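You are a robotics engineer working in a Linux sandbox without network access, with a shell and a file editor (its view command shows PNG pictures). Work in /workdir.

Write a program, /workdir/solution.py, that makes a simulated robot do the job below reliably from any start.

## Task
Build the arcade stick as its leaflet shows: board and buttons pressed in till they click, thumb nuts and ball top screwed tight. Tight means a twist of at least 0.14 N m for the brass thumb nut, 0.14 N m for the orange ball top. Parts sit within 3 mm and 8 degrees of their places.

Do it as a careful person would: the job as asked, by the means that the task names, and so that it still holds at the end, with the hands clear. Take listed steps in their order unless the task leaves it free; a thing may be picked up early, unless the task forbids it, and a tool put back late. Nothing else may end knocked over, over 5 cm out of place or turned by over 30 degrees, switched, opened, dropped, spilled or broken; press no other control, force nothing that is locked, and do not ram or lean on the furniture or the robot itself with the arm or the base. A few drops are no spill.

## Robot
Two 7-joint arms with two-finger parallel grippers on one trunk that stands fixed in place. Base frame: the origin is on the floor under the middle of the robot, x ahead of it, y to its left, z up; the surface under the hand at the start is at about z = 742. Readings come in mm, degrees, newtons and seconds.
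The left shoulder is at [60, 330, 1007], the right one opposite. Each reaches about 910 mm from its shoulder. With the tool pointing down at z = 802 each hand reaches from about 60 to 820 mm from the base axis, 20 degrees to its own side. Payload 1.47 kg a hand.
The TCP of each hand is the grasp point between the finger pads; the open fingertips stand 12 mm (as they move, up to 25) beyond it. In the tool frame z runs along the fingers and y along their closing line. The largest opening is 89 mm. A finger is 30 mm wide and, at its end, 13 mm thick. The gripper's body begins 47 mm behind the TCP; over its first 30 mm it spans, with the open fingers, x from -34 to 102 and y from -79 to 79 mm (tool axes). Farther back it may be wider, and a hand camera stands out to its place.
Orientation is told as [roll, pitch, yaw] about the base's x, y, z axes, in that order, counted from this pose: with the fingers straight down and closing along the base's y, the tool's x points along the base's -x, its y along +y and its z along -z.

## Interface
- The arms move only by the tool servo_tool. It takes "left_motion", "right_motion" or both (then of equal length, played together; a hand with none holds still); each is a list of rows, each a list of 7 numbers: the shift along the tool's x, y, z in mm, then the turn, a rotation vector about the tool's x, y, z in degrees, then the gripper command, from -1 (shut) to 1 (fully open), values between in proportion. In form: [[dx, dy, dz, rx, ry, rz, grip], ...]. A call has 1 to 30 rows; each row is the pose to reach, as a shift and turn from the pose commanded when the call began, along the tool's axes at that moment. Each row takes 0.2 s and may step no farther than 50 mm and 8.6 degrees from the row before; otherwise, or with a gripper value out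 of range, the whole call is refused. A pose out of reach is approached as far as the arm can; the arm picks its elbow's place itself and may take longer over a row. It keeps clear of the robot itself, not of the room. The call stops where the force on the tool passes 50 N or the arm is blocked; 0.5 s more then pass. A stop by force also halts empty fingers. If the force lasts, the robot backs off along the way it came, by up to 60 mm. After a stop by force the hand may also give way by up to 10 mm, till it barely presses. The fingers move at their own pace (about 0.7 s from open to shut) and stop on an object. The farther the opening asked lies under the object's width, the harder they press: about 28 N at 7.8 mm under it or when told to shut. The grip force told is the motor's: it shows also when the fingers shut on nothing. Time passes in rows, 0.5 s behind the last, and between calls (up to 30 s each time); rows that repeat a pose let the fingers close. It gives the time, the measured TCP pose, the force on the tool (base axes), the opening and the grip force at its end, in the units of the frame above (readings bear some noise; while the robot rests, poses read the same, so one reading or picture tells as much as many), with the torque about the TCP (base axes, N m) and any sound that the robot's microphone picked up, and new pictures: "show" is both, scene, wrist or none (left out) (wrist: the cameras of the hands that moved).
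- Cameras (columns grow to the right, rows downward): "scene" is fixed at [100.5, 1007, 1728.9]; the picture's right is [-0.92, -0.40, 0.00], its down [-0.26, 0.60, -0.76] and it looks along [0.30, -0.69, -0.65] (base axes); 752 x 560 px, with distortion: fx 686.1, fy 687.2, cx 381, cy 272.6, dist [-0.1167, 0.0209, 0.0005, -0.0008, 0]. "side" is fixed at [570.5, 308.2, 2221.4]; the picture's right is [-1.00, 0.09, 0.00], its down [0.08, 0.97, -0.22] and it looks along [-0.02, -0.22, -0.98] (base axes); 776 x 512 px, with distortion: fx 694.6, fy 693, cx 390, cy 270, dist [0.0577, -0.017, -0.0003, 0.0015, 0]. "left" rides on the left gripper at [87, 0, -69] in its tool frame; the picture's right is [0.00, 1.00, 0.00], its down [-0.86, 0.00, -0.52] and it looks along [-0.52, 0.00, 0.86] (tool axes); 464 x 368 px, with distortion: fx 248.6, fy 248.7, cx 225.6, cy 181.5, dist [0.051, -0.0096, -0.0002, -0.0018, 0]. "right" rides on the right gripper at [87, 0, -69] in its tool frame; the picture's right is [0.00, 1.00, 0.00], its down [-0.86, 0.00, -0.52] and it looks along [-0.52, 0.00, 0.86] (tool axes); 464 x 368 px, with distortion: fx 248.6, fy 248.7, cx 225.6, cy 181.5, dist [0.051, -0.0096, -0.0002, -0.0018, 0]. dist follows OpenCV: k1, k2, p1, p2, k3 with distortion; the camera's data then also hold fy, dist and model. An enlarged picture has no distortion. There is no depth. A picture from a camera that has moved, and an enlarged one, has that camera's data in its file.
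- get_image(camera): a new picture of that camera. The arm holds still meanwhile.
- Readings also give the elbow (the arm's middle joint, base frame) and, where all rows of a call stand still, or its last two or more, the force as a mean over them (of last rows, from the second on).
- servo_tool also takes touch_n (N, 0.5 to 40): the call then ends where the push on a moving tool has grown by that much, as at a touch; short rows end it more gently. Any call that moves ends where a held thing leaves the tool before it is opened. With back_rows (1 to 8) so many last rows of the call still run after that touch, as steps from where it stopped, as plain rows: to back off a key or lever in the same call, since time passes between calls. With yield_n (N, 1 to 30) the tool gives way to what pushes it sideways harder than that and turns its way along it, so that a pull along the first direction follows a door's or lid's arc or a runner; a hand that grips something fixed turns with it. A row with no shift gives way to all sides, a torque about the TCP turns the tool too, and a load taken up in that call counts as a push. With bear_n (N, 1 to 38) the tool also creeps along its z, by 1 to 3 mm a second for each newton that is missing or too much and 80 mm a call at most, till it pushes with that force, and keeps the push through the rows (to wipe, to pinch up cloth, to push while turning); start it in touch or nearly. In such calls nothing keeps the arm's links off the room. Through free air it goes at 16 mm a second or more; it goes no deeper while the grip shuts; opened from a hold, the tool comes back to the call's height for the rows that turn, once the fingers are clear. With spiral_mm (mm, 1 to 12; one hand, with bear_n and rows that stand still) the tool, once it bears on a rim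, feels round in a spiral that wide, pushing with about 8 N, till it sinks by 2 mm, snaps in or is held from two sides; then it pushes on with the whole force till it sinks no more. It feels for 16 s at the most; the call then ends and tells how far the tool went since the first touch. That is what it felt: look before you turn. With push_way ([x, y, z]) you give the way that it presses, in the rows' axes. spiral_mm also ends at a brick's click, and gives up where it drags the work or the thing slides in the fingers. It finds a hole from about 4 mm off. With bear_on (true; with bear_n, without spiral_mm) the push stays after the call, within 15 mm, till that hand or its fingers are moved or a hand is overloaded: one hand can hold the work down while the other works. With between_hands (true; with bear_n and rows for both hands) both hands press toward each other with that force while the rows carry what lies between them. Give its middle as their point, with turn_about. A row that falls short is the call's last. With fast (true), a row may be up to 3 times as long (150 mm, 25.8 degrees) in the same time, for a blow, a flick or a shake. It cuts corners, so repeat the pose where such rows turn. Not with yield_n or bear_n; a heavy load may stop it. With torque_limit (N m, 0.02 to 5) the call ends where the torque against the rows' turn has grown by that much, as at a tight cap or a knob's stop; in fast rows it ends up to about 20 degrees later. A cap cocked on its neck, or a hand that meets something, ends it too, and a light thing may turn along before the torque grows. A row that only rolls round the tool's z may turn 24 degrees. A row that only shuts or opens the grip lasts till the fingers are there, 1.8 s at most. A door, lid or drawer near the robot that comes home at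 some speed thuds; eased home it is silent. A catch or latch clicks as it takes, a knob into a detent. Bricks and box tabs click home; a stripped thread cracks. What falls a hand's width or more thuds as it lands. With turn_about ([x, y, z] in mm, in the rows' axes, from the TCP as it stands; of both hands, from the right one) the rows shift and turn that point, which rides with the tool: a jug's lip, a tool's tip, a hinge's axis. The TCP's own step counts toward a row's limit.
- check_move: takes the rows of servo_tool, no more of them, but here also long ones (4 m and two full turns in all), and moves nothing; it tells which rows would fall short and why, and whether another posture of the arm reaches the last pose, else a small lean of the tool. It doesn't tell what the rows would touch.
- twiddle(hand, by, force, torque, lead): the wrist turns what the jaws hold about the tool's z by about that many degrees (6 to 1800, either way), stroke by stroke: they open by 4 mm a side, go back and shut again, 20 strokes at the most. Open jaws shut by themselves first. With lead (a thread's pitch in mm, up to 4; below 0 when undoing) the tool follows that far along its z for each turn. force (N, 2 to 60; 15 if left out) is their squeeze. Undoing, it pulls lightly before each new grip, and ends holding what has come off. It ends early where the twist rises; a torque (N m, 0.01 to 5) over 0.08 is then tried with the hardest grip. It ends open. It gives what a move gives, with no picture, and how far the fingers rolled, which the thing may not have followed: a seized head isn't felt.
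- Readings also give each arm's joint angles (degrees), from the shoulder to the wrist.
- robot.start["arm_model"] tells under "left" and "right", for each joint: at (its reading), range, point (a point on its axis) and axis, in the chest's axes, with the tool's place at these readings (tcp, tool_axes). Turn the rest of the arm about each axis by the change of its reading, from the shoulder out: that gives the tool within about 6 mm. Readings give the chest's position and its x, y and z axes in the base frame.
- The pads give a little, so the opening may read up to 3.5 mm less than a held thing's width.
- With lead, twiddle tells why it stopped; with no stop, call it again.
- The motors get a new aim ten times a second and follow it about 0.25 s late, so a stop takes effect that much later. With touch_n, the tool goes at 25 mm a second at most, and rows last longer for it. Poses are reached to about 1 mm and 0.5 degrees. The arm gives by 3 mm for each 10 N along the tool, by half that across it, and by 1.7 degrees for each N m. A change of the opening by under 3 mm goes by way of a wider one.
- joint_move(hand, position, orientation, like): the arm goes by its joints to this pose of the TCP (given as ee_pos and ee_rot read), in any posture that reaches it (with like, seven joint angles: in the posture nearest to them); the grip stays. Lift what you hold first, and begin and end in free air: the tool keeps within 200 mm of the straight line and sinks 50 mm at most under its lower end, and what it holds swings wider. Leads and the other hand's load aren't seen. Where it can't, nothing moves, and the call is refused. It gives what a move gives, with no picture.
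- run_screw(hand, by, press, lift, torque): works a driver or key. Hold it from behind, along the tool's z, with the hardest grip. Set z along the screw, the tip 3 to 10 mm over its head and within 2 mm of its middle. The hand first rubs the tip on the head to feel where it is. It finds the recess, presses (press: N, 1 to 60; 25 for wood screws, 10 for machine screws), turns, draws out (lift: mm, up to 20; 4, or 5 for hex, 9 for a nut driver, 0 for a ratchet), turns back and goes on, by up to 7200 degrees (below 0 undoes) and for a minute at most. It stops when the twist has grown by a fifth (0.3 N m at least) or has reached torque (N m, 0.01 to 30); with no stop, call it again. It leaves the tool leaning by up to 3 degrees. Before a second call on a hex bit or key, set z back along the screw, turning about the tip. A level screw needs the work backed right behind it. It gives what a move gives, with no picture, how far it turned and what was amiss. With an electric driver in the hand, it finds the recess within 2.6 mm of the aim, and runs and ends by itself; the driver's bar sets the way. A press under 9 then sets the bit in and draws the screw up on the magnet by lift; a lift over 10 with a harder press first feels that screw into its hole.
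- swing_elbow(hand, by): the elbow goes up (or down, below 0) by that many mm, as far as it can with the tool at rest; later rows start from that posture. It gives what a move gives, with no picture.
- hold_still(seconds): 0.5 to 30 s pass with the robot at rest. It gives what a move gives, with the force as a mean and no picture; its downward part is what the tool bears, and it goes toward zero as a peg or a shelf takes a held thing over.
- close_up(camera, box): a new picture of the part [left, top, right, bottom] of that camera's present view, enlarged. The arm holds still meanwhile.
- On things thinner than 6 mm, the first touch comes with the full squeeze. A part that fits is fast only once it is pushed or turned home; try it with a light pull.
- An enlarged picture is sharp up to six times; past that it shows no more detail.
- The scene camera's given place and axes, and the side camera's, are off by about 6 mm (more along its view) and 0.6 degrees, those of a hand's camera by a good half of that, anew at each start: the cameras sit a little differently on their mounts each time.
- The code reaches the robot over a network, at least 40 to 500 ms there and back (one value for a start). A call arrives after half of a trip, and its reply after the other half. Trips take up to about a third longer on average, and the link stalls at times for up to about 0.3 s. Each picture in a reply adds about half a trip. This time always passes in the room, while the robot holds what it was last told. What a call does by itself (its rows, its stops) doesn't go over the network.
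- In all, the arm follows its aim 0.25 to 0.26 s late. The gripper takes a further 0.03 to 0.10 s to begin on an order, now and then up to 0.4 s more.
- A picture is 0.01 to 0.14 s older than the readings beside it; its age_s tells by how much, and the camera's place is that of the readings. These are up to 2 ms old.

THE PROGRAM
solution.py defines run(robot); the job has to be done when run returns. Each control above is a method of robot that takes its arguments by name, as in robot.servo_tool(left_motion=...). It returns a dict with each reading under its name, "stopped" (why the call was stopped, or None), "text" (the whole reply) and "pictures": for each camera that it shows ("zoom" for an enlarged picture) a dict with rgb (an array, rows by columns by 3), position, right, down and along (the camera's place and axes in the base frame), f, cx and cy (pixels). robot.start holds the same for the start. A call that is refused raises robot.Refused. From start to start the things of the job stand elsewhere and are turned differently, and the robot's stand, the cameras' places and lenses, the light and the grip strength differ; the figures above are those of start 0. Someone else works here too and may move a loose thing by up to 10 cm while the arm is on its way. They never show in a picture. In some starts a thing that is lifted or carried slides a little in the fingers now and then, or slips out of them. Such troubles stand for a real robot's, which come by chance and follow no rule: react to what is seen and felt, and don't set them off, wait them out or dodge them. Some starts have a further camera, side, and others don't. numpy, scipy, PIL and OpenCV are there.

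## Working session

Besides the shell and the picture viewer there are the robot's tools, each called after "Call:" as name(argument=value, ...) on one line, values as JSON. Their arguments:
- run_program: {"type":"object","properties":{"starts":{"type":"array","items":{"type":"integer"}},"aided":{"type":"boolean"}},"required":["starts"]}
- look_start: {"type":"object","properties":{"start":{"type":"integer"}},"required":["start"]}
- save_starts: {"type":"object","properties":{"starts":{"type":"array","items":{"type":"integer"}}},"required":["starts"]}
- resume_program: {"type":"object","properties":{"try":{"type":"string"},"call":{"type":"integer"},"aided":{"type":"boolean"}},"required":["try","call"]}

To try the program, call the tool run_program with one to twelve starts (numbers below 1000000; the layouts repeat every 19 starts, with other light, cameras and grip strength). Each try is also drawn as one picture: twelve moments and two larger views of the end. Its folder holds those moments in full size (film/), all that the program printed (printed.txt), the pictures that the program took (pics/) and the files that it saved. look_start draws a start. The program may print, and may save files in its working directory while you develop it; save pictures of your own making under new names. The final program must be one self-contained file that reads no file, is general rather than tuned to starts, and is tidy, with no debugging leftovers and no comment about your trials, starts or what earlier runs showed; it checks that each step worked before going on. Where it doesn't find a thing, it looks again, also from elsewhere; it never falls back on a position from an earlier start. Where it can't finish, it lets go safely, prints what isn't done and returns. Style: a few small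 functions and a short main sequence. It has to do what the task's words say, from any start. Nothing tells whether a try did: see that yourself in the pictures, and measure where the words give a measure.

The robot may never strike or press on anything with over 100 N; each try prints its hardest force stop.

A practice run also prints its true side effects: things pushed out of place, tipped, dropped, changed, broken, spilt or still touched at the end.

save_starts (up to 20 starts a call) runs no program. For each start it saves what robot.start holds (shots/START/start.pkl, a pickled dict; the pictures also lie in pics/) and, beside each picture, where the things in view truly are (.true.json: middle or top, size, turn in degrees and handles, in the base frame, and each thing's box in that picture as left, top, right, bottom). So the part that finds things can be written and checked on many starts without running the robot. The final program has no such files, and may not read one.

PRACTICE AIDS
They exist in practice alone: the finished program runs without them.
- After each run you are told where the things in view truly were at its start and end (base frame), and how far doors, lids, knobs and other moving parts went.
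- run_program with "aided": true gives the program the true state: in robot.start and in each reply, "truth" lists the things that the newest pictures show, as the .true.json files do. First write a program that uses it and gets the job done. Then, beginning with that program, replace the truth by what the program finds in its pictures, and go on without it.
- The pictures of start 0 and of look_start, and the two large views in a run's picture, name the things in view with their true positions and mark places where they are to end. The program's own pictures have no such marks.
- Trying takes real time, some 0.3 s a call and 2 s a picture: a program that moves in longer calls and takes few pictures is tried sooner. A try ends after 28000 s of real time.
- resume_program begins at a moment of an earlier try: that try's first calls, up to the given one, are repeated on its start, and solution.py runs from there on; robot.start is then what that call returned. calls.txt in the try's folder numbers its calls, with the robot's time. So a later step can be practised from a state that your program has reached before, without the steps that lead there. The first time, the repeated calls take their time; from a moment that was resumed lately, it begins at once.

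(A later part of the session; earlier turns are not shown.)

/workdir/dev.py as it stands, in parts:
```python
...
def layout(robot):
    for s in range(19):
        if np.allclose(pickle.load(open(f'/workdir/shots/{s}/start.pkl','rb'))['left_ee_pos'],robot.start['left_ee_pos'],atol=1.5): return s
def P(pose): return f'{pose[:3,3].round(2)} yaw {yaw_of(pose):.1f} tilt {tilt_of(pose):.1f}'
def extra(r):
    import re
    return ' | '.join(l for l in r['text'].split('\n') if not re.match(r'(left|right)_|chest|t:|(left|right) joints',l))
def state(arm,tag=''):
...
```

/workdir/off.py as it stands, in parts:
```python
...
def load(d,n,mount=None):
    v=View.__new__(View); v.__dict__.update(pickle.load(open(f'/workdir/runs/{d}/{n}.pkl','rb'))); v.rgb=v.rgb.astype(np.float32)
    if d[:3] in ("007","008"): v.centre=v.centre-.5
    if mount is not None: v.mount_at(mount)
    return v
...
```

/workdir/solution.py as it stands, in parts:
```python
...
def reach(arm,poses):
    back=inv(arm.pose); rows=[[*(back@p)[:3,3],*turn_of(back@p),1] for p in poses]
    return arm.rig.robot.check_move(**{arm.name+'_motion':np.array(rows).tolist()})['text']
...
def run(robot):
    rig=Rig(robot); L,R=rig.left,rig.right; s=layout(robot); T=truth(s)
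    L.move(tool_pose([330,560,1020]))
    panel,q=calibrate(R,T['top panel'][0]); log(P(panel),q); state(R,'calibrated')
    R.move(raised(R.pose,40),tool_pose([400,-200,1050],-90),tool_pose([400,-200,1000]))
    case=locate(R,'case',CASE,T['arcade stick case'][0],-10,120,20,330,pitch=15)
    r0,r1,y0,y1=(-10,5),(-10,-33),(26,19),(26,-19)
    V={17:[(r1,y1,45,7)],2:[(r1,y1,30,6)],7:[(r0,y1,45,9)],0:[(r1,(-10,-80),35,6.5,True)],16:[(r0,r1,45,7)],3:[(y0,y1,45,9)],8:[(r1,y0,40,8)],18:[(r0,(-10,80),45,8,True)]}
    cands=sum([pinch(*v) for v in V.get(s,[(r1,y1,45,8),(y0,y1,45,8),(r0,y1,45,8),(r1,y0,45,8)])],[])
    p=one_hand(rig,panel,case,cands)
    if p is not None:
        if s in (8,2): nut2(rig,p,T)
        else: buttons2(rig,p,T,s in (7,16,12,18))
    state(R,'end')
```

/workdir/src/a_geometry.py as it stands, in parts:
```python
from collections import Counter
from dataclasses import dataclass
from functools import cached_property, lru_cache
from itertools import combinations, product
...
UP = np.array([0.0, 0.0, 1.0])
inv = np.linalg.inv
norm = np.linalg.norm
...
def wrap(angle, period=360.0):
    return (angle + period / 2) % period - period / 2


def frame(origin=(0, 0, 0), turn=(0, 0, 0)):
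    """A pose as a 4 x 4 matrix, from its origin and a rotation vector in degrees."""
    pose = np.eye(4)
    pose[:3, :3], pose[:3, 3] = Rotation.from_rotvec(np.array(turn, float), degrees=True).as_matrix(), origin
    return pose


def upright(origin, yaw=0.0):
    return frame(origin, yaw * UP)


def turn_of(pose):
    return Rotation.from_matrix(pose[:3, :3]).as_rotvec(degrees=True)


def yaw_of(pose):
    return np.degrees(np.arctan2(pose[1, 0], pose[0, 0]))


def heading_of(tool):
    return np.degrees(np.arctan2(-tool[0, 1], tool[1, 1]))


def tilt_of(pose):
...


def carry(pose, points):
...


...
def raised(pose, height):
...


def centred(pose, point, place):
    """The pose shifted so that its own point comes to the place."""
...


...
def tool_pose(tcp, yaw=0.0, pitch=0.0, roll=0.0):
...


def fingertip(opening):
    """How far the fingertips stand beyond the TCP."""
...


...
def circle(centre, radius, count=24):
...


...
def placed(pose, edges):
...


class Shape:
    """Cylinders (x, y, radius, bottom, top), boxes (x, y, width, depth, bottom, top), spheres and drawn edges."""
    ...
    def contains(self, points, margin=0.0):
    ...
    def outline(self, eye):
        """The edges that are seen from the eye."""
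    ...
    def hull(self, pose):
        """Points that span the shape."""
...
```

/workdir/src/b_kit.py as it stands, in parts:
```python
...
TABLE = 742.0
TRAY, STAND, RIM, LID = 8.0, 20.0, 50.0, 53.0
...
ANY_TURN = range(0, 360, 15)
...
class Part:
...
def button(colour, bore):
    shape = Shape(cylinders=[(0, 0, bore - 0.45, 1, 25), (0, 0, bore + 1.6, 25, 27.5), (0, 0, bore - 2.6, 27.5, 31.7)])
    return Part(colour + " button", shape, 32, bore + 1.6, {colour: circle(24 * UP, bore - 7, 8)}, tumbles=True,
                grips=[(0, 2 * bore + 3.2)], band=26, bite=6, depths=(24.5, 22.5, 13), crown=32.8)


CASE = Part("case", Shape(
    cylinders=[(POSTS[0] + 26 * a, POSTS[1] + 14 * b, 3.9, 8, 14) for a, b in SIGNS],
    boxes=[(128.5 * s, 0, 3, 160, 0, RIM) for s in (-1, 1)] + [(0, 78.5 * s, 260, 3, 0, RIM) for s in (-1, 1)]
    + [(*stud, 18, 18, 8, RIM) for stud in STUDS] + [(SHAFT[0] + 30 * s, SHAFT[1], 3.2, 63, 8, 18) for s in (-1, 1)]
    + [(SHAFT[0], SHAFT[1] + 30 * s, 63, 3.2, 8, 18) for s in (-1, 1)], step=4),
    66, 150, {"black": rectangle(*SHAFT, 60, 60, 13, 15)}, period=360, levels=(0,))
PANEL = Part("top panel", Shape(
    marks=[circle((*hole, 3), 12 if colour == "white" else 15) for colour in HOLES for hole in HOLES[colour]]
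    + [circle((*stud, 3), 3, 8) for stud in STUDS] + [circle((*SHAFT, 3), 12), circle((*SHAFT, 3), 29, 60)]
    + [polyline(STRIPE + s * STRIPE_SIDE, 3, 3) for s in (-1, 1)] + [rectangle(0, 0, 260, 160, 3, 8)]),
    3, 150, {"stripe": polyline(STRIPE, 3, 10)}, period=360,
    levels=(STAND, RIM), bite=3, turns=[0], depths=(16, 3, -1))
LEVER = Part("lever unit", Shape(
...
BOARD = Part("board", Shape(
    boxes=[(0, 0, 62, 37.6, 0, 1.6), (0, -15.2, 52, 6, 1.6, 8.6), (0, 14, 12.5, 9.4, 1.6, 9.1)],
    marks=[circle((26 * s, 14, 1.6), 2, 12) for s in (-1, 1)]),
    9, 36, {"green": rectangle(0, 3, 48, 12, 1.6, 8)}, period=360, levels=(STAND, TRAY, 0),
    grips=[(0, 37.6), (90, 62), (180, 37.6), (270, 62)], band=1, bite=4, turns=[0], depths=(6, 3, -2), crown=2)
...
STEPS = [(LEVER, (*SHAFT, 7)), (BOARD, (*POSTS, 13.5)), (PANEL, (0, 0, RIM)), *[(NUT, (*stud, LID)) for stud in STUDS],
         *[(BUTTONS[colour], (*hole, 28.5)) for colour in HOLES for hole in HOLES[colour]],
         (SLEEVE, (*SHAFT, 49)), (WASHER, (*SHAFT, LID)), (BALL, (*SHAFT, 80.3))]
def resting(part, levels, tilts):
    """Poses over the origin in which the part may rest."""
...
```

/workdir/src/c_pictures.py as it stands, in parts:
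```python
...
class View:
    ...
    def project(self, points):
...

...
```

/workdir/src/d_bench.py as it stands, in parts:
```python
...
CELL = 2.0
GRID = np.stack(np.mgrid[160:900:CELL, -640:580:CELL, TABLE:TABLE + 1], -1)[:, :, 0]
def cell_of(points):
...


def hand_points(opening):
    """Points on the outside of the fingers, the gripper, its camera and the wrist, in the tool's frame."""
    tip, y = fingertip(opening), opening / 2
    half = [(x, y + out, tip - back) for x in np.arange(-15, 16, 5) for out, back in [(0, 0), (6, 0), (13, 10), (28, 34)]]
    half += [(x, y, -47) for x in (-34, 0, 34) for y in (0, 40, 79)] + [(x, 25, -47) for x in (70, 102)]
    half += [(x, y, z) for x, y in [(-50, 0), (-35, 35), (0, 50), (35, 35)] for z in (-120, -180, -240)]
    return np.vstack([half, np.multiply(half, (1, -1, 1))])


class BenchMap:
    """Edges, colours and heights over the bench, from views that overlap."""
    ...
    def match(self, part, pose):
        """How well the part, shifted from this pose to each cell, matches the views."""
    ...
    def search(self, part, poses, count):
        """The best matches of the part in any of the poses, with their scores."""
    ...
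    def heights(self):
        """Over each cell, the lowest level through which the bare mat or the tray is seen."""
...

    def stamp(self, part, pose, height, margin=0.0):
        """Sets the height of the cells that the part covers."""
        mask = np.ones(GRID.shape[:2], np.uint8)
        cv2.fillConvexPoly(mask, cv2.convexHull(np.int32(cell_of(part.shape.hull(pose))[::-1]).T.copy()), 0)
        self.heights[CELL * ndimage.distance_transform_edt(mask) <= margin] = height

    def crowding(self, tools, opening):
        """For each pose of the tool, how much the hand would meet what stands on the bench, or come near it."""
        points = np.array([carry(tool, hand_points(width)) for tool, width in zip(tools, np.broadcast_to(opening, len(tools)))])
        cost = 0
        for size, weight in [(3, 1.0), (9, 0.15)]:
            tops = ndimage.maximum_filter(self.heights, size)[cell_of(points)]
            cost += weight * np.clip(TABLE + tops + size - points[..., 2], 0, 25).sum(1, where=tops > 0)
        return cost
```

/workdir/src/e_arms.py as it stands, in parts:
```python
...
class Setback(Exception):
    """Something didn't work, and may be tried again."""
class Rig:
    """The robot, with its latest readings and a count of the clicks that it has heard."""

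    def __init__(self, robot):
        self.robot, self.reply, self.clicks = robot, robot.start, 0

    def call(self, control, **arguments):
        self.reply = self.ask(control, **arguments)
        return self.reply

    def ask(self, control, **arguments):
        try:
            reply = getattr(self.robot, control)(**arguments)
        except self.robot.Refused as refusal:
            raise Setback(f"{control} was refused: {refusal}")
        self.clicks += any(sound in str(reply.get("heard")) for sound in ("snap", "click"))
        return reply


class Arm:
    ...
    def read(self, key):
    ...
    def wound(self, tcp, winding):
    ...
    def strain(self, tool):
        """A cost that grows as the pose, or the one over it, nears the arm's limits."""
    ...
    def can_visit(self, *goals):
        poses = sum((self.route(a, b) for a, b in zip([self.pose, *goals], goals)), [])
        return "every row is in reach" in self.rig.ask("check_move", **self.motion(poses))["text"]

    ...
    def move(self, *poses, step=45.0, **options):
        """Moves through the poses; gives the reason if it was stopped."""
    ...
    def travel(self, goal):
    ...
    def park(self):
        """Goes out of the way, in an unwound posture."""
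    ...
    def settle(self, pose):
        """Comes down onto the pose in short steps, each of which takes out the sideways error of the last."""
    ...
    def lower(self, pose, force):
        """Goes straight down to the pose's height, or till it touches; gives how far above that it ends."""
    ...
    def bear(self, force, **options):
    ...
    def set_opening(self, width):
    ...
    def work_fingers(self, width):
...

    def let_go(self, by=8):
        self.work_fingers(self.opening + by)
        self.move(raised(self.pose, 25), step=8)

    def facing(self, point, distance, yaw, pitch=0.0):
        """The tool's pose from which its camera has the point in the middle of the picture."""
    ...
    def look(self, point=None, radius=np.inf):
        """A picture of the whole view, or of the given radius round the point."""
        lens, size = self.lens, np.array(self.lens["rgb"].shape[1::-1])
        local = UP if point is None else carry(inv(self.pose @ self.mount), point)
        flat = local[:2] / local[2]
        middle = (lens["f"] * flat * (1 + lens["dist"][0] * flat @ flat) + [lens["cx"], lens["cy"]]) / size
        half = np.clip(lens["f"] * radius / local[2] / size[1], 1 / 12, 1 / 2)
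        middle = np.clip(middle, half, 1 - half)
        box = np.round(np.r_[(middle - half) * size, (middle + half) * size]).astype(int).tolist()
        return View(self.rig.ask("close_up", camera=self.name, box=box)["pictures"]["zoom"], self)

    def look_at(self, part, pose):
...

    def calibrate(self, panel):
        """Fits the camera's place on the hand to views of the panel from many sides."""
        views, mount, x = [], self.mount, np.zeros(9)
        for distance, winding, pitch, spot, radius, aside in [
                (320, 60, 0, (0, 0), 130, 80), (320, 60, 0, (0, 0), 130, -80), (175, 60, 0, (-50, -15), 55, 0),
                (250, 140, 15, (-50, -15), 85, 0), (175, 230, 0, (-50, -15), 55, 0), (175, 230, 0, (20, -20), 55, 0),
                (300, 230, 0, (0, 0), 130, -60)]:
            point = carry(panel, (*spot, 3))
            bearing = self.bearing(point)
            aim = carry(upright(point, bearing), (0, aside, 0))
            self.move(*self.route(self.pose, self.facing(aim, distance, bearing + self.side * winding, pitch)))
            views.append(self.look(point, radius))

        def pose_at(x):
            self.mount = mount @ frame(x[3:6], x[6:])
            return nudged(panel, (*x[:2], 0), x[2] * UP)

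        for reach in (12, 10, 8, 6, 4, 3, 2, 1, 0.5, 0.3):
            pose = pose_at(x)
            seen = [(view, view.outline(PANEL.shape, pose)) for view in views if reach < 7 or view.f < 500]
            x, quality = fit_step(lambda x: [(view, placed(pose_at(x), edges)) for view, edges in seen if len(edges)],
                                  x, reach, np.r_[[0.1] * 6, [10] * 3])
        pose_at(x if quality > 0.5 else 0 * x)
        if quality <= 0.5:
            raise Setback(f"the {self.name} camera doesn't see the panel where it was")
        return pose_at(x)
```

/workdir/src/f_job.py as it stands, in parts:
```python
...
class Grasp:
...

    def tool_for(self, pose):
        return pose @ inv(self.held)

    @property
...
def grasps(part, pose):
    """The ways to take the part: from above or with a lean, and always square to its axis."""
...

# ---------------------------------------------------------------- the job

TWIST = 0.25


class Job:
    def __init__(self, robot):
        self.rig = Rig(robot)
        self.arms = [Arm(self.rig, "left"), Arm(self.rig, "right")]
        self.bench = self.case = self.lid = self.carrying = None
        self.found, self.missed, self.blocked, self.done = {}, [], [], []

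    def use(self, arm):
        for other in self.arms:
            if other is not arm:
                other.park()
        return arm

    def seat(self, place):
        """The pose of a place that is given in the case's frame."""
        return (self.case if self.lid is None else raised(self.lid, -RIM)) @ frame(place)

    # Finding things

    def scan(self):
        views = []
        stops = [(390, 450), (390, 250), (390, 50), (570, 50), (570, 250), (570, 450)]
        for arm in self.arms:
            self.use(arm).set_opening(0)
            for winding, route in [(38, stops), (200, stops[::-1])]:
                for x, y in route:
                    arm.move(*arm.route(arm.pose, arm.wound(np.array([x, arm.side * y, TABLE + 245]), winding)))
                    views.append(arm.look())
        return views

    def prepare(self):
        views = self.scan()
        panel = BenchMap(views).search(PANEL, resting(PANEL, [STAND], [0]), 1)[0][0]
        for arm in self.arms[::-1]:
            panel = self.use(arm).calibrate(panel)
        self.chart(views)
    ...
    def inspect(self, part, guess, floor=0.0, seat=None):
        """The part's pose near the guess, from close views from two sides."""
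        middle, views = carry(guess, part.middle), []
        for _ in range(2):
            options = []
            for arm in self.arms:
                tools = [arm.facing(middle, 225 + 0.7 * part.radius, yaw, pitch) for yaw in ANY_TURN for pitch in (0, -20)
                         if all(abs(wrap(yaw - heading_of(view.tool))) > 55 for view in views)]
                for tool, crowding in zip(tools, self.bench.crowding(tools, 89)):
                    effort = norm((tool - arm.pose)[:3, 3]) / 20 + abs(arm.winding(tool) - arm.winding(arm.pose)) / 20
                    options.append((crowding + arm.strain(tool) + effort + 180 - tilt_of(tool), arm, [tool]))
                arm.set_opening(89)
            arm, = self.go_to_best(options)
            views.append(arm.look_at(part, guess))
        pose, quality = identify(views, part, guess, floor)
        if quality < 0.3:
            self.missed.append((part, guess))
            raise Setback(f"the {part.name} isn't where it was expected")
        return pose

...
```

View /workdir/v/a.png

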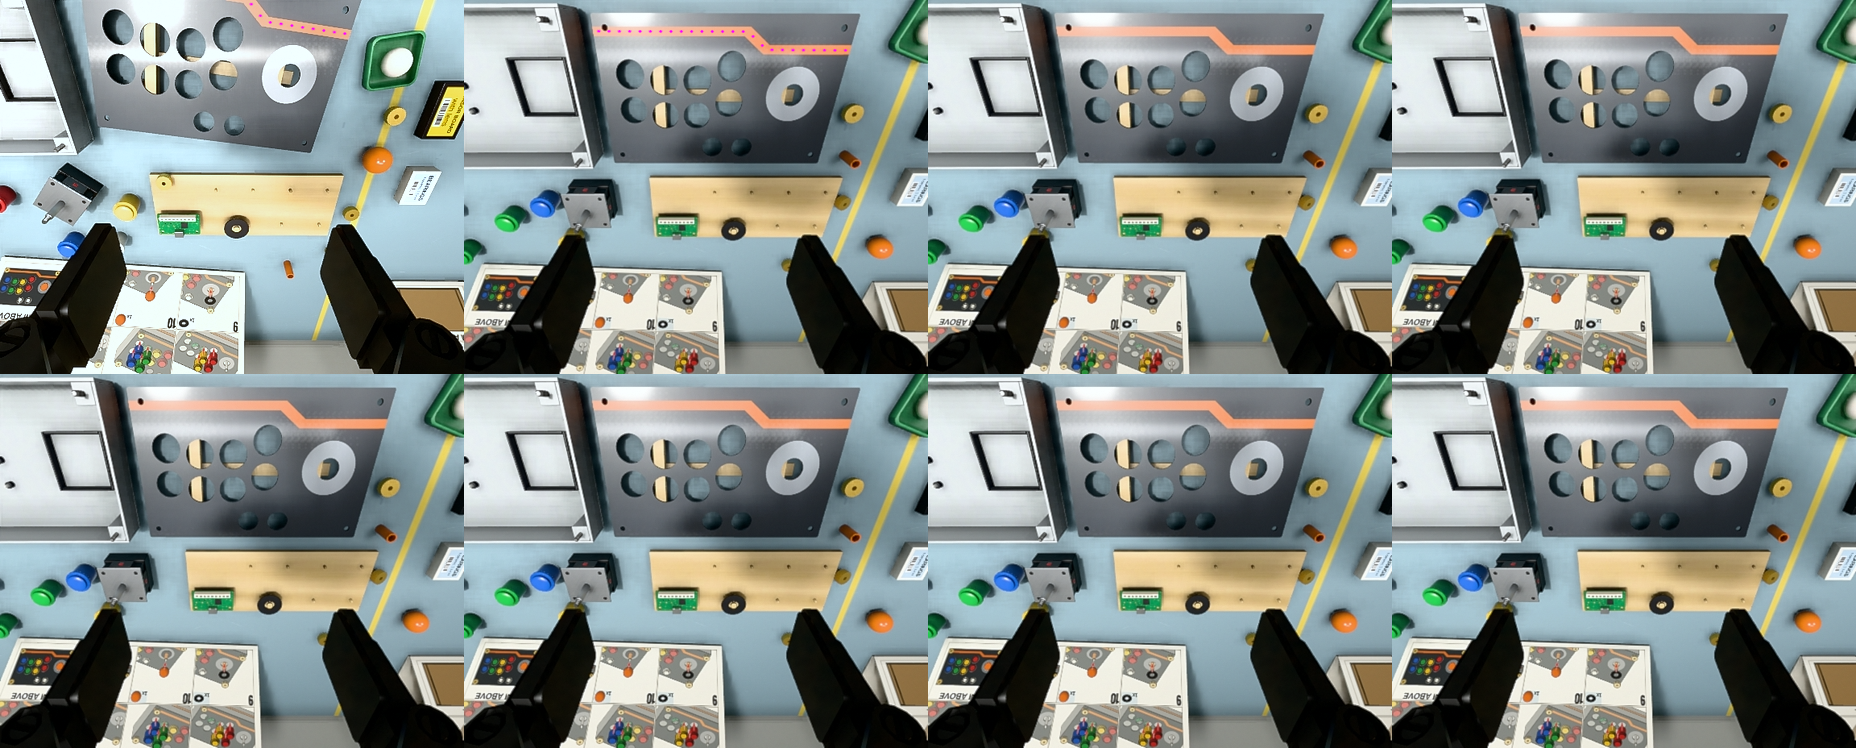

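```bash
cd /workdir && python3 - <<'E'
import re
s=open('src/f_job.py').read()
head=s[:s.index('# ---------------------------------------------------------------- the job')]
body='''# ---------------------------------------------------------------- the job

TWIST = 0.25


def is_seated(part, pose, seat):
    """Whether the part is in its place, or needs only to be pressed or screwed home."""
    offset = inv(seat) @ pose
    turned = part.period and abs(wrap(yaw_of(offset), part.period)) > 4
    slack = part.depths[1] + 1 if part.crown or part.lead else 2.5
    return norm(offset[:2, 3]) < 2.8 and offset[2, 3] < slack and tilt_of(offset) < 8 and not turned


class Job:
    def __init__(self, robot):
        self.rig = Rig(robot)
        self.arms = [Arm(self.rig, "left"), Arm(self.rig, "right")]
        self.bench = self.case = self.carrying = None
        self.loose = None          # where the part that is being worked on was last left
        self.found, self.missed, self.blocked, self.done = {}, [], [], []

    def use(self, arm):
        for other in self.arms:
            if other is not arm:
                other.park()
        return arm

    @property
    def covered(self):
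        return any(part is PANEL for part, _ in self.done)

    # Finding things

    def scan(self):
        views = []
        stops = [(390, 450), (390, 250), (390, 50), (570, 50), (570, 250), (570, 450)]
        for arm in self.arms:
            self.use(arm).set_opening(0)
            for winding, route in [(38, stops), (200, stops[::-1])]:
                for x, y in route:
                    arm.move(*arm.route(arm.pose, arm.wound(np.array([x, arm.side * y, TABLE + 245]), winding)))
                    views.append(arm.look())
        return views

    def survey(self):
        """Maps the bench, and notes where the case and the parts that are left may be."""
        views = self.scan()
        if self.bench is None:
            panel = BenchMap(views).search(PANEL, resting(PANEL, [STAND], [0]), 1)[0][0]
            for arm in self.arms[::-1]:
                panel = self.use(arm).calibrate(panel)
        self.bench = BenchMap(views)
        for part, count in Counter(part for part, _ in STEPS[len(self.done):]).items():
            poses = resting(part, part.levels + (LID,) * self.covered, [0])
            poses += resting(part, [0], (40, 90, 180)) if part.tumbles else []
            used = [self.case @ frame(place) for other, place in self.done if other is part]
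            self.found[part] = [(pose, score) for pose, score in self.bench.search(part, poses, count + len(used) + 3)
                                if all(norm((pose - seat)[:2, 3]) > 12 for seat in used)]
            for pose, _ in self.found[part][:count]:
                self.bench.stamp(part, pose, 4)
        if self.loose is None:
            part, level = (PANEL, RIM) if self.covered else (CASE, 0)
            self.case = raised(self.inspect(part, self.bench.search(part, resting(part, [level], [0]), 1)[0][0])[1], -level)
        self.bench.stamp(CASE, self.case, 4)

    def candidate(self, part):
        """The likeliest place of the part; one where it was missed before counts for less."""
        def rating(match):
            pose, score = match
            return score * 0.6 ** sum(other is part and norm((pose - at)[:2, 3]) < 15 for other, at in self.missed)

        if not self.found[part]:
            raise Setback(f"no {part.name} is in sight")
        self.found[part].sort(key=rating)
        return self.found[part].pop()[0]

    def go_to_best(self, options):
        """Of the options (cost, arm, poses to visit, ...), takes the cheapest that can be done to its first pose."""
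        for cost, arm, poses, *rest in sorted(options, key=lambda option: option[0])[:25]:
            if cost < np.inf and self.use(arm).can_visit(*poses):
                arm.travel(poses[0])
                return arm, *rest
        raise Setback("no hand can get there")

    def inspect(self, part, guess):
        """Looks closely from two sides; gives the arm that did, and the part's pose near the guess."""
        middle, views = carry(guess, part.middle), []
        for _ in range(2):
            options = []
            for arm in self.arms:
                tools = [arm.facing(middle, 225 + 0.7 * part.radius, yaw, pitch) for yaw in ANY_TURN for pitch in (0, -20)
                         if all(abs(wrap(yaw - heading_of(view.tool))) > 55 for view in views)]
                for tool, crowding in zip(tools, self.bench.crowding(tools, 89)):
                    effort = norm((tool - arm.pose)[:3, 3]) / 20 + abs(arm.winding(tool) - arm.winding(arm.pose)) / 20
                    options.append((crowding + arm.strain(tool) + effort + 180 - tilt_of(tool), arm, [tool]))
                arm.set_opening(89)
            arm, = self.go_to_best(options)
            views.append(arm.look_at(part, guess))
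        on_lid = self.covered and part is not PANEL and CASE_ROOM.contains(carry(inv(self.case), middle))
        pose, quality = identify(views, part, guess, (TABLE + LID) * on_lid)
        if quality < 0.3:
            self.missed.append((part, guess))
            raise Setback(f"the {part.name} isn't where it was expected")
        return arm, pose

    # Taking and carrying

    def take(self, part, pose, seat):
        """Picks the part up; tells whether the grasp lets it go straight to the seat."""
        self.bench.clear(part, pose, 6)
        ways, options, gap = list(grasps(part, pose)), [], 8 if part is PANEL else 14
        for grasp, cost in zip(ways, self.bench.crowding([way.tool for way in ways], [way.width + gap for way in ways])):
            cost += 100 * sum(norm((grasp.tool - tool)[:3] * (1, 1, 1, 0.03)) < 0.9 for tool in self.blocked)
            path = [raised(grasp.tool, 45), grasp.tool]
            for arm in self.arms:
                if part is PANEL or abs(grasp.pitch) < 5:
                    goal = min(grasp.tools_for(seat, part.turns), key=arm.strain)
                    options.append((cost + arm.strain(grasp.tool) + arm.strain(goal), arm, [*path, goal], grasp, True))
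                if part is not PANEL:
                    detour = 45 + max(0, abs(grasp.pitch - 20) - 40) + 180 - tilt_of(grasp.tool)
                    options.append((cost + arm.strain(grasp.tool) + detour, arm, path, grasp, False))
        arm, grasp, direct = self.go_to_best(options)
        arm.work_fingers(grasp.width + gap)
        seen, quality = fit_pose([arm.look_at(part, pose)], part, pose, LEVEL, 3)
        if quality < 0.3 or norm((seen - pose)[:3, 3]) > 5:
            raise Setback(f"the {part.name} has moved")
        self.close_on(arm, part, grasp, seen)
        return direct

    def close_on(self, arm, part, grasp, pose):
        tool = centred(grasp.tool, grasp.held[:3, 3], pose[:3, 3])
        arm.settle(raised(tool, part.bite + min(12, part.height - part.band) + 4))
        if arm.lower(tool, 4) > max(2.5, part.bite - 2):
            self.blocked.append(grasp.tool)
            raise Setback(f"something is in the way of the fingers at the {part.name}")
        if self.rig.reply["stopped"]:
            arm.move(raised(arm.pose, 0.3 + max(0, fingertip(grasp.width) - fingertip(arm.opening))))
        arm.work_fingers(0)
        grasp.held, self.carrying = inv(arm.pose) @ pose, (arm, part, grasp)
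        arm.move(raised(arm.pose, 30), step=10)
        self.check_grasp()

    def check_grasp(self):
        """Makes sure that the part is still in the fingers, and sees how it sits there."""
        arm, part, grasp = self.carrying
        if arm.opening < 3:
            raise Setback(f"the {part.name} has slipped out")
        guess = arm.pose @ grasp.held
        views = [arm.look_at(part, guess)]
        fits = [fit_pose(views, part, guess, stiffness, reach) for stiffness, reach in [(LEVEL, 3), (FREE, 3), (FREE, 8)]]
        pose, quality = max(fits, key=lambda fit: fit[1] + 0.1 * (fit is fits[0]))
        if quality < 0.3:
            raise Setback(f"the {part.name} isn't held as it should be")
        grasp.held = inv(arm.pose) @ pose

    def set_down(self):
        """Stands the held part, as upright as can be, on a free spot that both hands reach."""
        arm, part, grasp = self.carrying
        room = CELL * ndimage.distance_transform_edt(self.bench.heights == 0)[::10, ::10]
        spots = GRID[::10, ::10].reshape(-1, 3)
        costs = 2 * (part.radius + 35 - room.ravel()).clip(0) + norm(spots - (520, 0, TABLE), axis=1) / 8
        options = []
        for k in costs.argsort()[:12]:
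            tools = [tool_pose(spots[k], yaw, np.clip(grasp.pitch, -20, 60)) for yaw in ANY_TURN]
            tools = [centred(tool, carry(grasp.held, part.middle), spots[k]) for tool in tools]
            corners = [(x, 0, fingertip(arm.opening)) for x in (-15, 15)]
            drop = TABLE - np.vstack([part.shape.hull(tools[0] @ grasp.held), carry(tools[0], corners)])[:, 2].min()
            tools = [raised(tool, drop + 0.5) for tool in tools]
            for tool, crowding in zip(tools, self.bench.crowding(tools, arm.opening + 10)):
                options.append((costs[k] + crowding + arm.strain(tool), arm, [raised(tool, 15), tool], tool))
        _, tool = self.go_to_best(options)
        arm.lower(tool, 4)
        pose = arm.pose @ grasp.held
        self.release(upright((*carry(pose, part.middle)[:2], TABLE), yaw_of(pose)))

    def release(self, pose):
        self.carrying[0].let_go()
        self.carrying, self.loose = None, pose

    # Putting together

    def insert(self, place):
        """Brings the held part to a pose that is given in the case's frame, and lets it go."""
        arm, part, grasp = self.carrying
        entry, caught, free = part.depths
        tools = grasp.tools_for(self.case @ place, part.turns)
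        self.go_to_best([(arm.strain(tool), arm, [raised(tool, entry + 15), tool]) for tool in tools])
        if self.covered:
            lid, quality = fit_pose([arm.look()], PANEL, raised(self.case, RIM), LEVEL, 4)
            if quality < 0.3:
                raise Setback("the case has moved")
            self.case = raised(lid, -RIM)
        self.check_grasp()
        seat = self.case @ place
        turn = yaw_of(inv(seat) @ arm.pose @ grasp.held)
        goal, = grasp.tools_for(seat, [90 * round(turn / 90) if part.period else turn])
        if part is not PANEL and tilt_of(goal) < 165:
            raise Setback(f"the {part.name} has turned in the fingers")
        self.rig.clicked = False
        arm.settle(raised(goal, entry + 2))
        if arm.lower(raised(goal, free), 8 if part is BOARD else 5) + free > caught:
            arm.bear(8, spiral_mm=3, push_way=(-UP @ arm.pose[:3, :3]).tolist())
        self.release(raised(seat, 2 * bool(part.crown) + 4 * bool(part.lead)))

    def press(self, arm, part, seat):
        """Presses the part home with shut fingers till it clicks."""
        heading = heading_of(arm.pose)
        heading += wrap(yaw_of(seat) - heading, 180) if part is BOARD else 0
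        tool = tool_pose(carry(seat, (part.crown + fingertip(0)) * UP), heading)
        arm.set_opening(0)
        for force in (10, 25):
            if not self.rig.clicked:
                arm.travel(raised(tool, part.depths[1] + 5))
                arm.lower(raised(tool, -6), force)
        if not self.rig.clicked:
            raise Setback(f"the {part.name} didn't click")

    def screw(self, arm, part, pose, seat):
        """Turns the part down its thread till it is seated and tight."""
        tight, width = False, part.grips[0][1]
        for _ in range(8):
            if tight and pose[2, 3] < seat[2, 3] + 1.5:
                return
            tool = arm.wound(carry(pose, (part.band - part.bite + 1 + fingertip(width)) * UP), 170)
            arm.set_opening(width + 12)
            arm.travel(raised(tool, 35))
            arm.settle(raised(tool, part.height))
            arm.lower(tool, 5)
            arm.work_fingers(0)
            if tight:
                arm.twiddle(-240, force=40, lead=-part.lead)
                arm.work_fingers(0)
            arm.bear(3)
            tight = all(arm.twiddle(1440, force=15, lead=part.lead, torque=TWIST) for _ in range(2))
            arm.let_go()
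            pose = self.inspect(part, raised(pose, max(seat[2, 3] - pose[2, 3], -4 * part.lead)))[1]
        raise Setback(f"the {part.name} doesn't come tight")

    def mount(self, part, place):
        """Brings a part to its place, if need be by way of the bench, and makes it fast there."""
        if not self.covered and self.loose is None:
            self.case = self.inspect(CASE, self.case)[1]
        for _ in range(8):
            guess, self.loose = self.candidate(part) if self.loose is None else self.loose, None
            arm, pose = self.inspect(part, guess)
            if is_seated(part, pose, self.case @ frame(place)):
                return self.fasten(arm, part, pose, place)
            # The wrist can't give the panel half a turn in one grasp, so then it is first laid crosswise on the case.
            turn = yaw_of(inv(self.case) @ pose)
            goal = upright((20, 0, RIM), 90 * np.sign(turn)) if part is PANEL and abs(turn) > 135 else frame(place)
            if self.take(part, pose, self.case @ goal):
                self.insert(goal)
            else:
                self.set_down()
        raise Setback(f"the {part.name} doesn't go into its place")

    def fasten(self, arm, part, pose, place):
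        self.loose = pose
        if part.crown:
            self.press(arm, part, self.case @ frame(place))
        if part.lead:
            self.screw(arm, part, pose, self.case @ frame(place))
        if part is PANEL:
            self.case = raised(pose, -RIM)
        self.loose = None
        self.done.append((part, place))

    # Recovering

    def empty_hand(self):
        if self.carrying and self.carrying[0].opening > 3:
            self.set_down()
        self.carrying = None

    def attempt(self, step, *arguments):
        """Does the step; after each setback it looks over the bench and tries again."""
        for tries_left in range(7, -1, -1):
            try:
                self.empty_hand()
                if self.bench is None or tries_left < 7:
                    self.survey()
                return step(*arguments)
            except Setback as setback:
                if not tries_left:
                    raise
                print(f"Looking again: {setback}.")

    def withdraw(self):
        for step in (self.empty_hand, *[arm.park for arm in self.arms]):
            with suppress(Setback):
                step()


def run(robot):
    job = Job(robot)
    try:
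        for part, place in STEPS:
            job.attempt(job.mount, part, place)
        print("The arcade stick is built.")
    except Setback as setback:
        print(f"Stopped, since {setback}. Not done: {', '.join(part.name for part, _ in STEPS[len(job.done):])}.")
    job.withdraw()
'''
head=head.replace('''    def tool_for(self, pose):
        return pose @ inv(self.held)
''','''    def tools_for(self, pose, turns):
        """The tool's poses that bring the part to the pose, in each of the turns."""
        return [pose @ upright(0 * UP, turn) @ inv(self.held) for turn in turns]
''')
open('src/f_job.py','w').write(head+body)

s=open('src/a_geometry.py').read()
s=s.replace("from collections import Counter\n","from collections import Counter\nfrom contextlib import suppress\n")
open('src/a_geometry.py','w').write(s)

s=open('src/b_kit.py').read()
s=s.replace('PANEL = Part("top panel"','CASE_ROOM = Shape(boxes=[(0, 0, 260, 160, 0, 120)])\nPANEL = Part("top panel"')
s=s.replace("depths=(24.5, 22.5, 13)","depths=(24.5, 22.5, 14.5)")
s=s.replace("depths=(16, 3, -1))","depths=(24, 3, -1))")
open('src/b_kit.py','w').write(s)

s=open('src/d_bench.py').read()
a=s.index("    def stamp("); b=s.index("    def crowding(")
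s=s[:a]+'''    def stamp(self, part, pose, margin):
        """Gives the cells that the part covers its height."""
        self.heights[footprint(part, pose, margin)] = pose[2, 3] - TABLE + part.height

    def clear(self, part, pose, margin):
        """Takes the part off the map."""
        cells, level = footprint(part, pose, margin), part.shape.hull(pose)[:, 2].min() - TABLE
        self.heights[cells] = np.minimum(self.heights[cells], max(0, round(level) - 6))

'''+s[b:]
s=s.replace('''def hand_points(''','''def footprint(part, pose, margin):
    mask = np.ones(GRID.shape[:2], np.uint8)
    cv2.fillConvexPoly(mask, cv2.convexHull(np.int32(cell_of(part.shape.hull(pose))[::-1]).T.copy()), 0)
    return CELL * ndimage.distance_transform_edt(mask) <= margin


def hand_points(''')
open('src/d_bench.py','w').write(s)

s=open('src/e_arms.py').read()
s=s.replace('''with its latest readings and a count of the clicks that it has heard''','''with its latest readings and whether it has heard a part click home''')
s=s.replace("self.robot, self.reply, self.clicks = robot, robot.start, 0","self.robot, self.reply, self.clicked = robot, robot.start, False")
s=s.replace('''self.clicks += any(sound in str(reply.get("heard")) for sound in ("snap", "click"))''','''self.clicked |= bool(re.search("heard.*(snap|click)", reply["text"]))''')
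s=s.replace('''    def let_go(self, by=8):
        self.work_fingers(self.opening + by)
''','''    def twiddle(self, by, **options):
        """Turns what is in the jaws; tells whether it came tight."""
        return "rose to the torque" in self.rig.call("twiddle", hand=self.name, by=by, **options)["text"]

    def let_go(self):
        self.work_fingers(self.opening + 10)
''')
open('src/e_arms.py','w').write(s)
s=open('src/a_geometry.py').read()
open('src/a_geometry.py','w').write("import re\n"+s)
E
cat > hooks.py <<'E'


# ======== development hooks
import time, pickle, traceback, sys
np.set_printoptions(suppress=True,linewidth=200,precision=1)
LOG=open('log.txt','w'); T0=time.time(); NK=[0]; RIG=[None]
def log(*a): print(*a,file=LOG,flush=True)
def P(pose): return f'{pose[:3,3].round(2).tolist()} yaw {yaw_of(pose):.1f} tilt {tilt_of(pose):.1f}'
def extra(r): return ' | '.join(l for l in r['text'].split('\n') if not re.match(r'(left|right)_|chest|t:|(left|right) joints|stops so far',l))
def draw(v,E=None,s=1.0):
    im=np.clip(v.rgb,0,255).astype(np.uint8)
    if E is not None:
      for u,w in v.project(E[:,:3]):
        if abs(u)<3000 and abs(w)<3000: cv2.circle(im,(int(u*16),int(w*16)),12,(255,0,255),-1,cv2.LINE_AA,4)
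    return im[...,::-1]
def pack(v): return dict(rgb=cv2.imencode('.png',np.uint8(np.round(v.rgb/v.arm.gains)))[1],f=v.f,centre=v.centre,tool=v.tool,opening=v.opening,arm=v.arm.name,mount=v.arm.mount,gains=v.arm.gains)
def keep(tag,views,part,guess,pose,q,**more):
    NK[0]+=1; name=f'k{NK[0]:03d}_{tag}_{part.name.split()[0]}'
    cv2.imwrite(name+'.jpg',np.hstack([draw(v,placed(pose,v.outline(part.shape,pose))) for v in views]))
    pickle.dump(dict(views=[pack(v) for v in views],part=part.name,guess=guess,pose=pose,q=q,**more),open(name+'.pkl','wb'))
    log(f'  {name} q {q:.2f} {P(pose)} moved {(pose-guess)[:3,3].round(2).tolist()}')
def _wrap():
    global identify,fit_pose
    ask0,id0,fit0,init0=Rig.ask,identify,fit_pose,Setback.__init__
    def ask(self,control,**a):
        RIG[0]=self; r=ask0(self,control,**a)
        if control=='close_up': return r
        if control=='check_move':
            if 'every row' not in r['text']: log('    check',list(a)[0][:5],r['text'][:230].replace('\n',' '))
            return r
        h=a.get('hand') or list(a)[0].split('_')[0]; who='<'.join(f.name for f in traceback.extract_stack()[-2:-8:-1] if f.name not in('call','play','move','ask'))
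        log(f"    t{r['t']:.0f} [{time.time()-T0:.0f}] {h[0]} {who[:34]} {r[h+'_ee_pos']} {r[h+'_ee_rot']} F{r[h+'_force']} o{r[h+'_opening']} j{np.round(r[h+'_joint angles']).astype(int).tolist()} {extra(r)}")
        return r
    Rig.ask=ask
    def identify(views,part,guess,floor):
        pose,q=id0(views,part,guess,floor); keep('id',views,part,guess,pose,q,floor=floor); return pose,q
    def fit_pose(views,part,guess,stiffness,reach,floor=0.0):
        pose,q=fit0(views,part,guess,stiffness,reach,floor); f=sys._getframe(1); who=f.f_code.co_name
        if who=='<listcomp>': who=f.f_back.f_code.co_name
        if who!='identify':
            if stiffness is LEVEL: keep(who,views,part,guess,pose,q)
            else: log(f'      free {reach} q {q:.2f} {P(pose)} moved {(pose-guess)[:3,3].round(2).tolist()}')
        return pose,q
    def init(self,*a): log('SETBACK',*a); init0(self,*a)
    Setback.__init__=init
    scan0,survey0,mount0,cal0,best0=Job.scan,Job.survey,Job.mount,Arm.calibrate,Job.go_to_best
    def scan(self):
        self.views=scan0(self); NK[0]+=1; self.sname=f'k{NK[0]:03d}_survey'; pickle.dump(dict(views=[pack(v) for v in self.views]),open(self.sname+'0.pkl','wb')); return self.views
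    def survey(self):
        try: survey0(self)
        finally:
            if self.bench is not None:
                pickle.dump(dict(mounts={a.name:a.mount for a in self.arms},case=self.case,done=len(self.done)),open(self.sname+'1.pkl','wb'))
                cv2.imwrite(self.sname+'.png',cv2.applyColorMap(np.uint8(np.sqrt(self.bench.heights/300)*255),cv2.COLORMAP_TURBO)[::-1,::-1])
                for part,F in self.found.items(): log(' found',part.name,[(p[:3,3].round().astype(int).tolist(),round(tilt_of(p)),round(float(q),2)) for p,q in F])
    def mount(self,part,place):
        log(f'STEP {len(self.done)} {part.name} {place} t{self.rig.reply["t"]:.0f} [{time.time()-T0:.0f}]'); mount0(self,part,place); log('DONE',part.name,'case',P(self.case))
    def calibrate(self,panel):
        m=self.mount; log('calibrate',self.name,P(panel)); look0=self.look; V=[]
        self.look=lambda *a:(V.append(look0(*a)),V[-1])[1]
        p=panel
        try: p=cal0(self,panel)
        finally: del self.look; keep('cal',V,PANEL,panel,p,0,mount0=m)
        log('calibrated',P(p),'mount',(inv(m)@self.mount)[:3,3],turn_of(inv(m)@self.mount)); return p
    def best(self,options):
        o=sorted(options,key=lambda o:o[0]); log('   options',sys._getframe(1).f_code.co_name,[(round(float(x[0])),x[1].name[0],round(heading_of(x[2][0])),round(180-tilt_of(x[2][0])),*[y for y in x[3:] if isinstance(y,bool)]) for x in o[:4]]); return best0(self,options)
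    Job.scan,Job.survey,Job.mount,Arm.calibrate,Job.go_to_best=scan,survey,mount,calibrate,best
_wrap()
_run=run
def run(robot):
    s=min(range(19),key=lambda k:norm(np.subtract(LAYOUTS[k],robot.start['left_ee_pos']))); log('layout',s)
    variant(s,robot)
    try: _run(robot)
    except Exception: log(traceback.format_exc()); print(traceback.format_exc()[-700:])
def variant(s,robot): pass
E
cat > build.py <<'E'
import glob,sys,pickle
s=''.join(open(f).read() for f in sorted(glob.glob('/workdir/src/*.py'))).rstrip('\n')+'\n'
if len(sys.argv)>1:
    L=[pickle.load(open(f'/workdir/shots/{k}/start.pkl','rb'))['left_ee_pos'] for k in range(19)]
    s+=open('/workdir/hooks.py').read()+f'LAYOUTS={L}\n'
    if sys.argv[1]!='-': s+=open(sys.argv[1]).read()
open('/workdir/solution.py','w').write(s)
E
tail -c 50 src/a_geometry.py | od -c | tail -3; for f in src/*.py; do head -c 30 $f | od -c | head -1; tail -c 4 $f | od -c | head -1; done
```

```text
0000040       U   P   )   )   ]   )   [   :   ,       :   3   ]   )  \n
0000060  \n  \n
0000062
0000000   i   m   p   o   r   t       r   e  \n   f   r   o   m       c
0000000   )  \n  \n  \n
0000000   #       -   -   -   -   -   -   -   -   -   -   -   -   -   -
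0000000   s  \n  \n  \n
0000000   #       -   -   -   -   -   -   -   -   -   -   -   -   -   -
0000000   y  \n  \n  \n
0000000   #       -   -   -   -   -   -   -   -   -   -   -   -   -   -
0000000   t  \n  \n  \n
0000000   #       -   -   -   -   -   -   -   -   -   -   -   -   -   -
0000000   )  \n  \n  \n
0000000   #       -   -   -   -   -   -   -   -   -   -   -   -   -   -
0000000   w   (   )  \n
```

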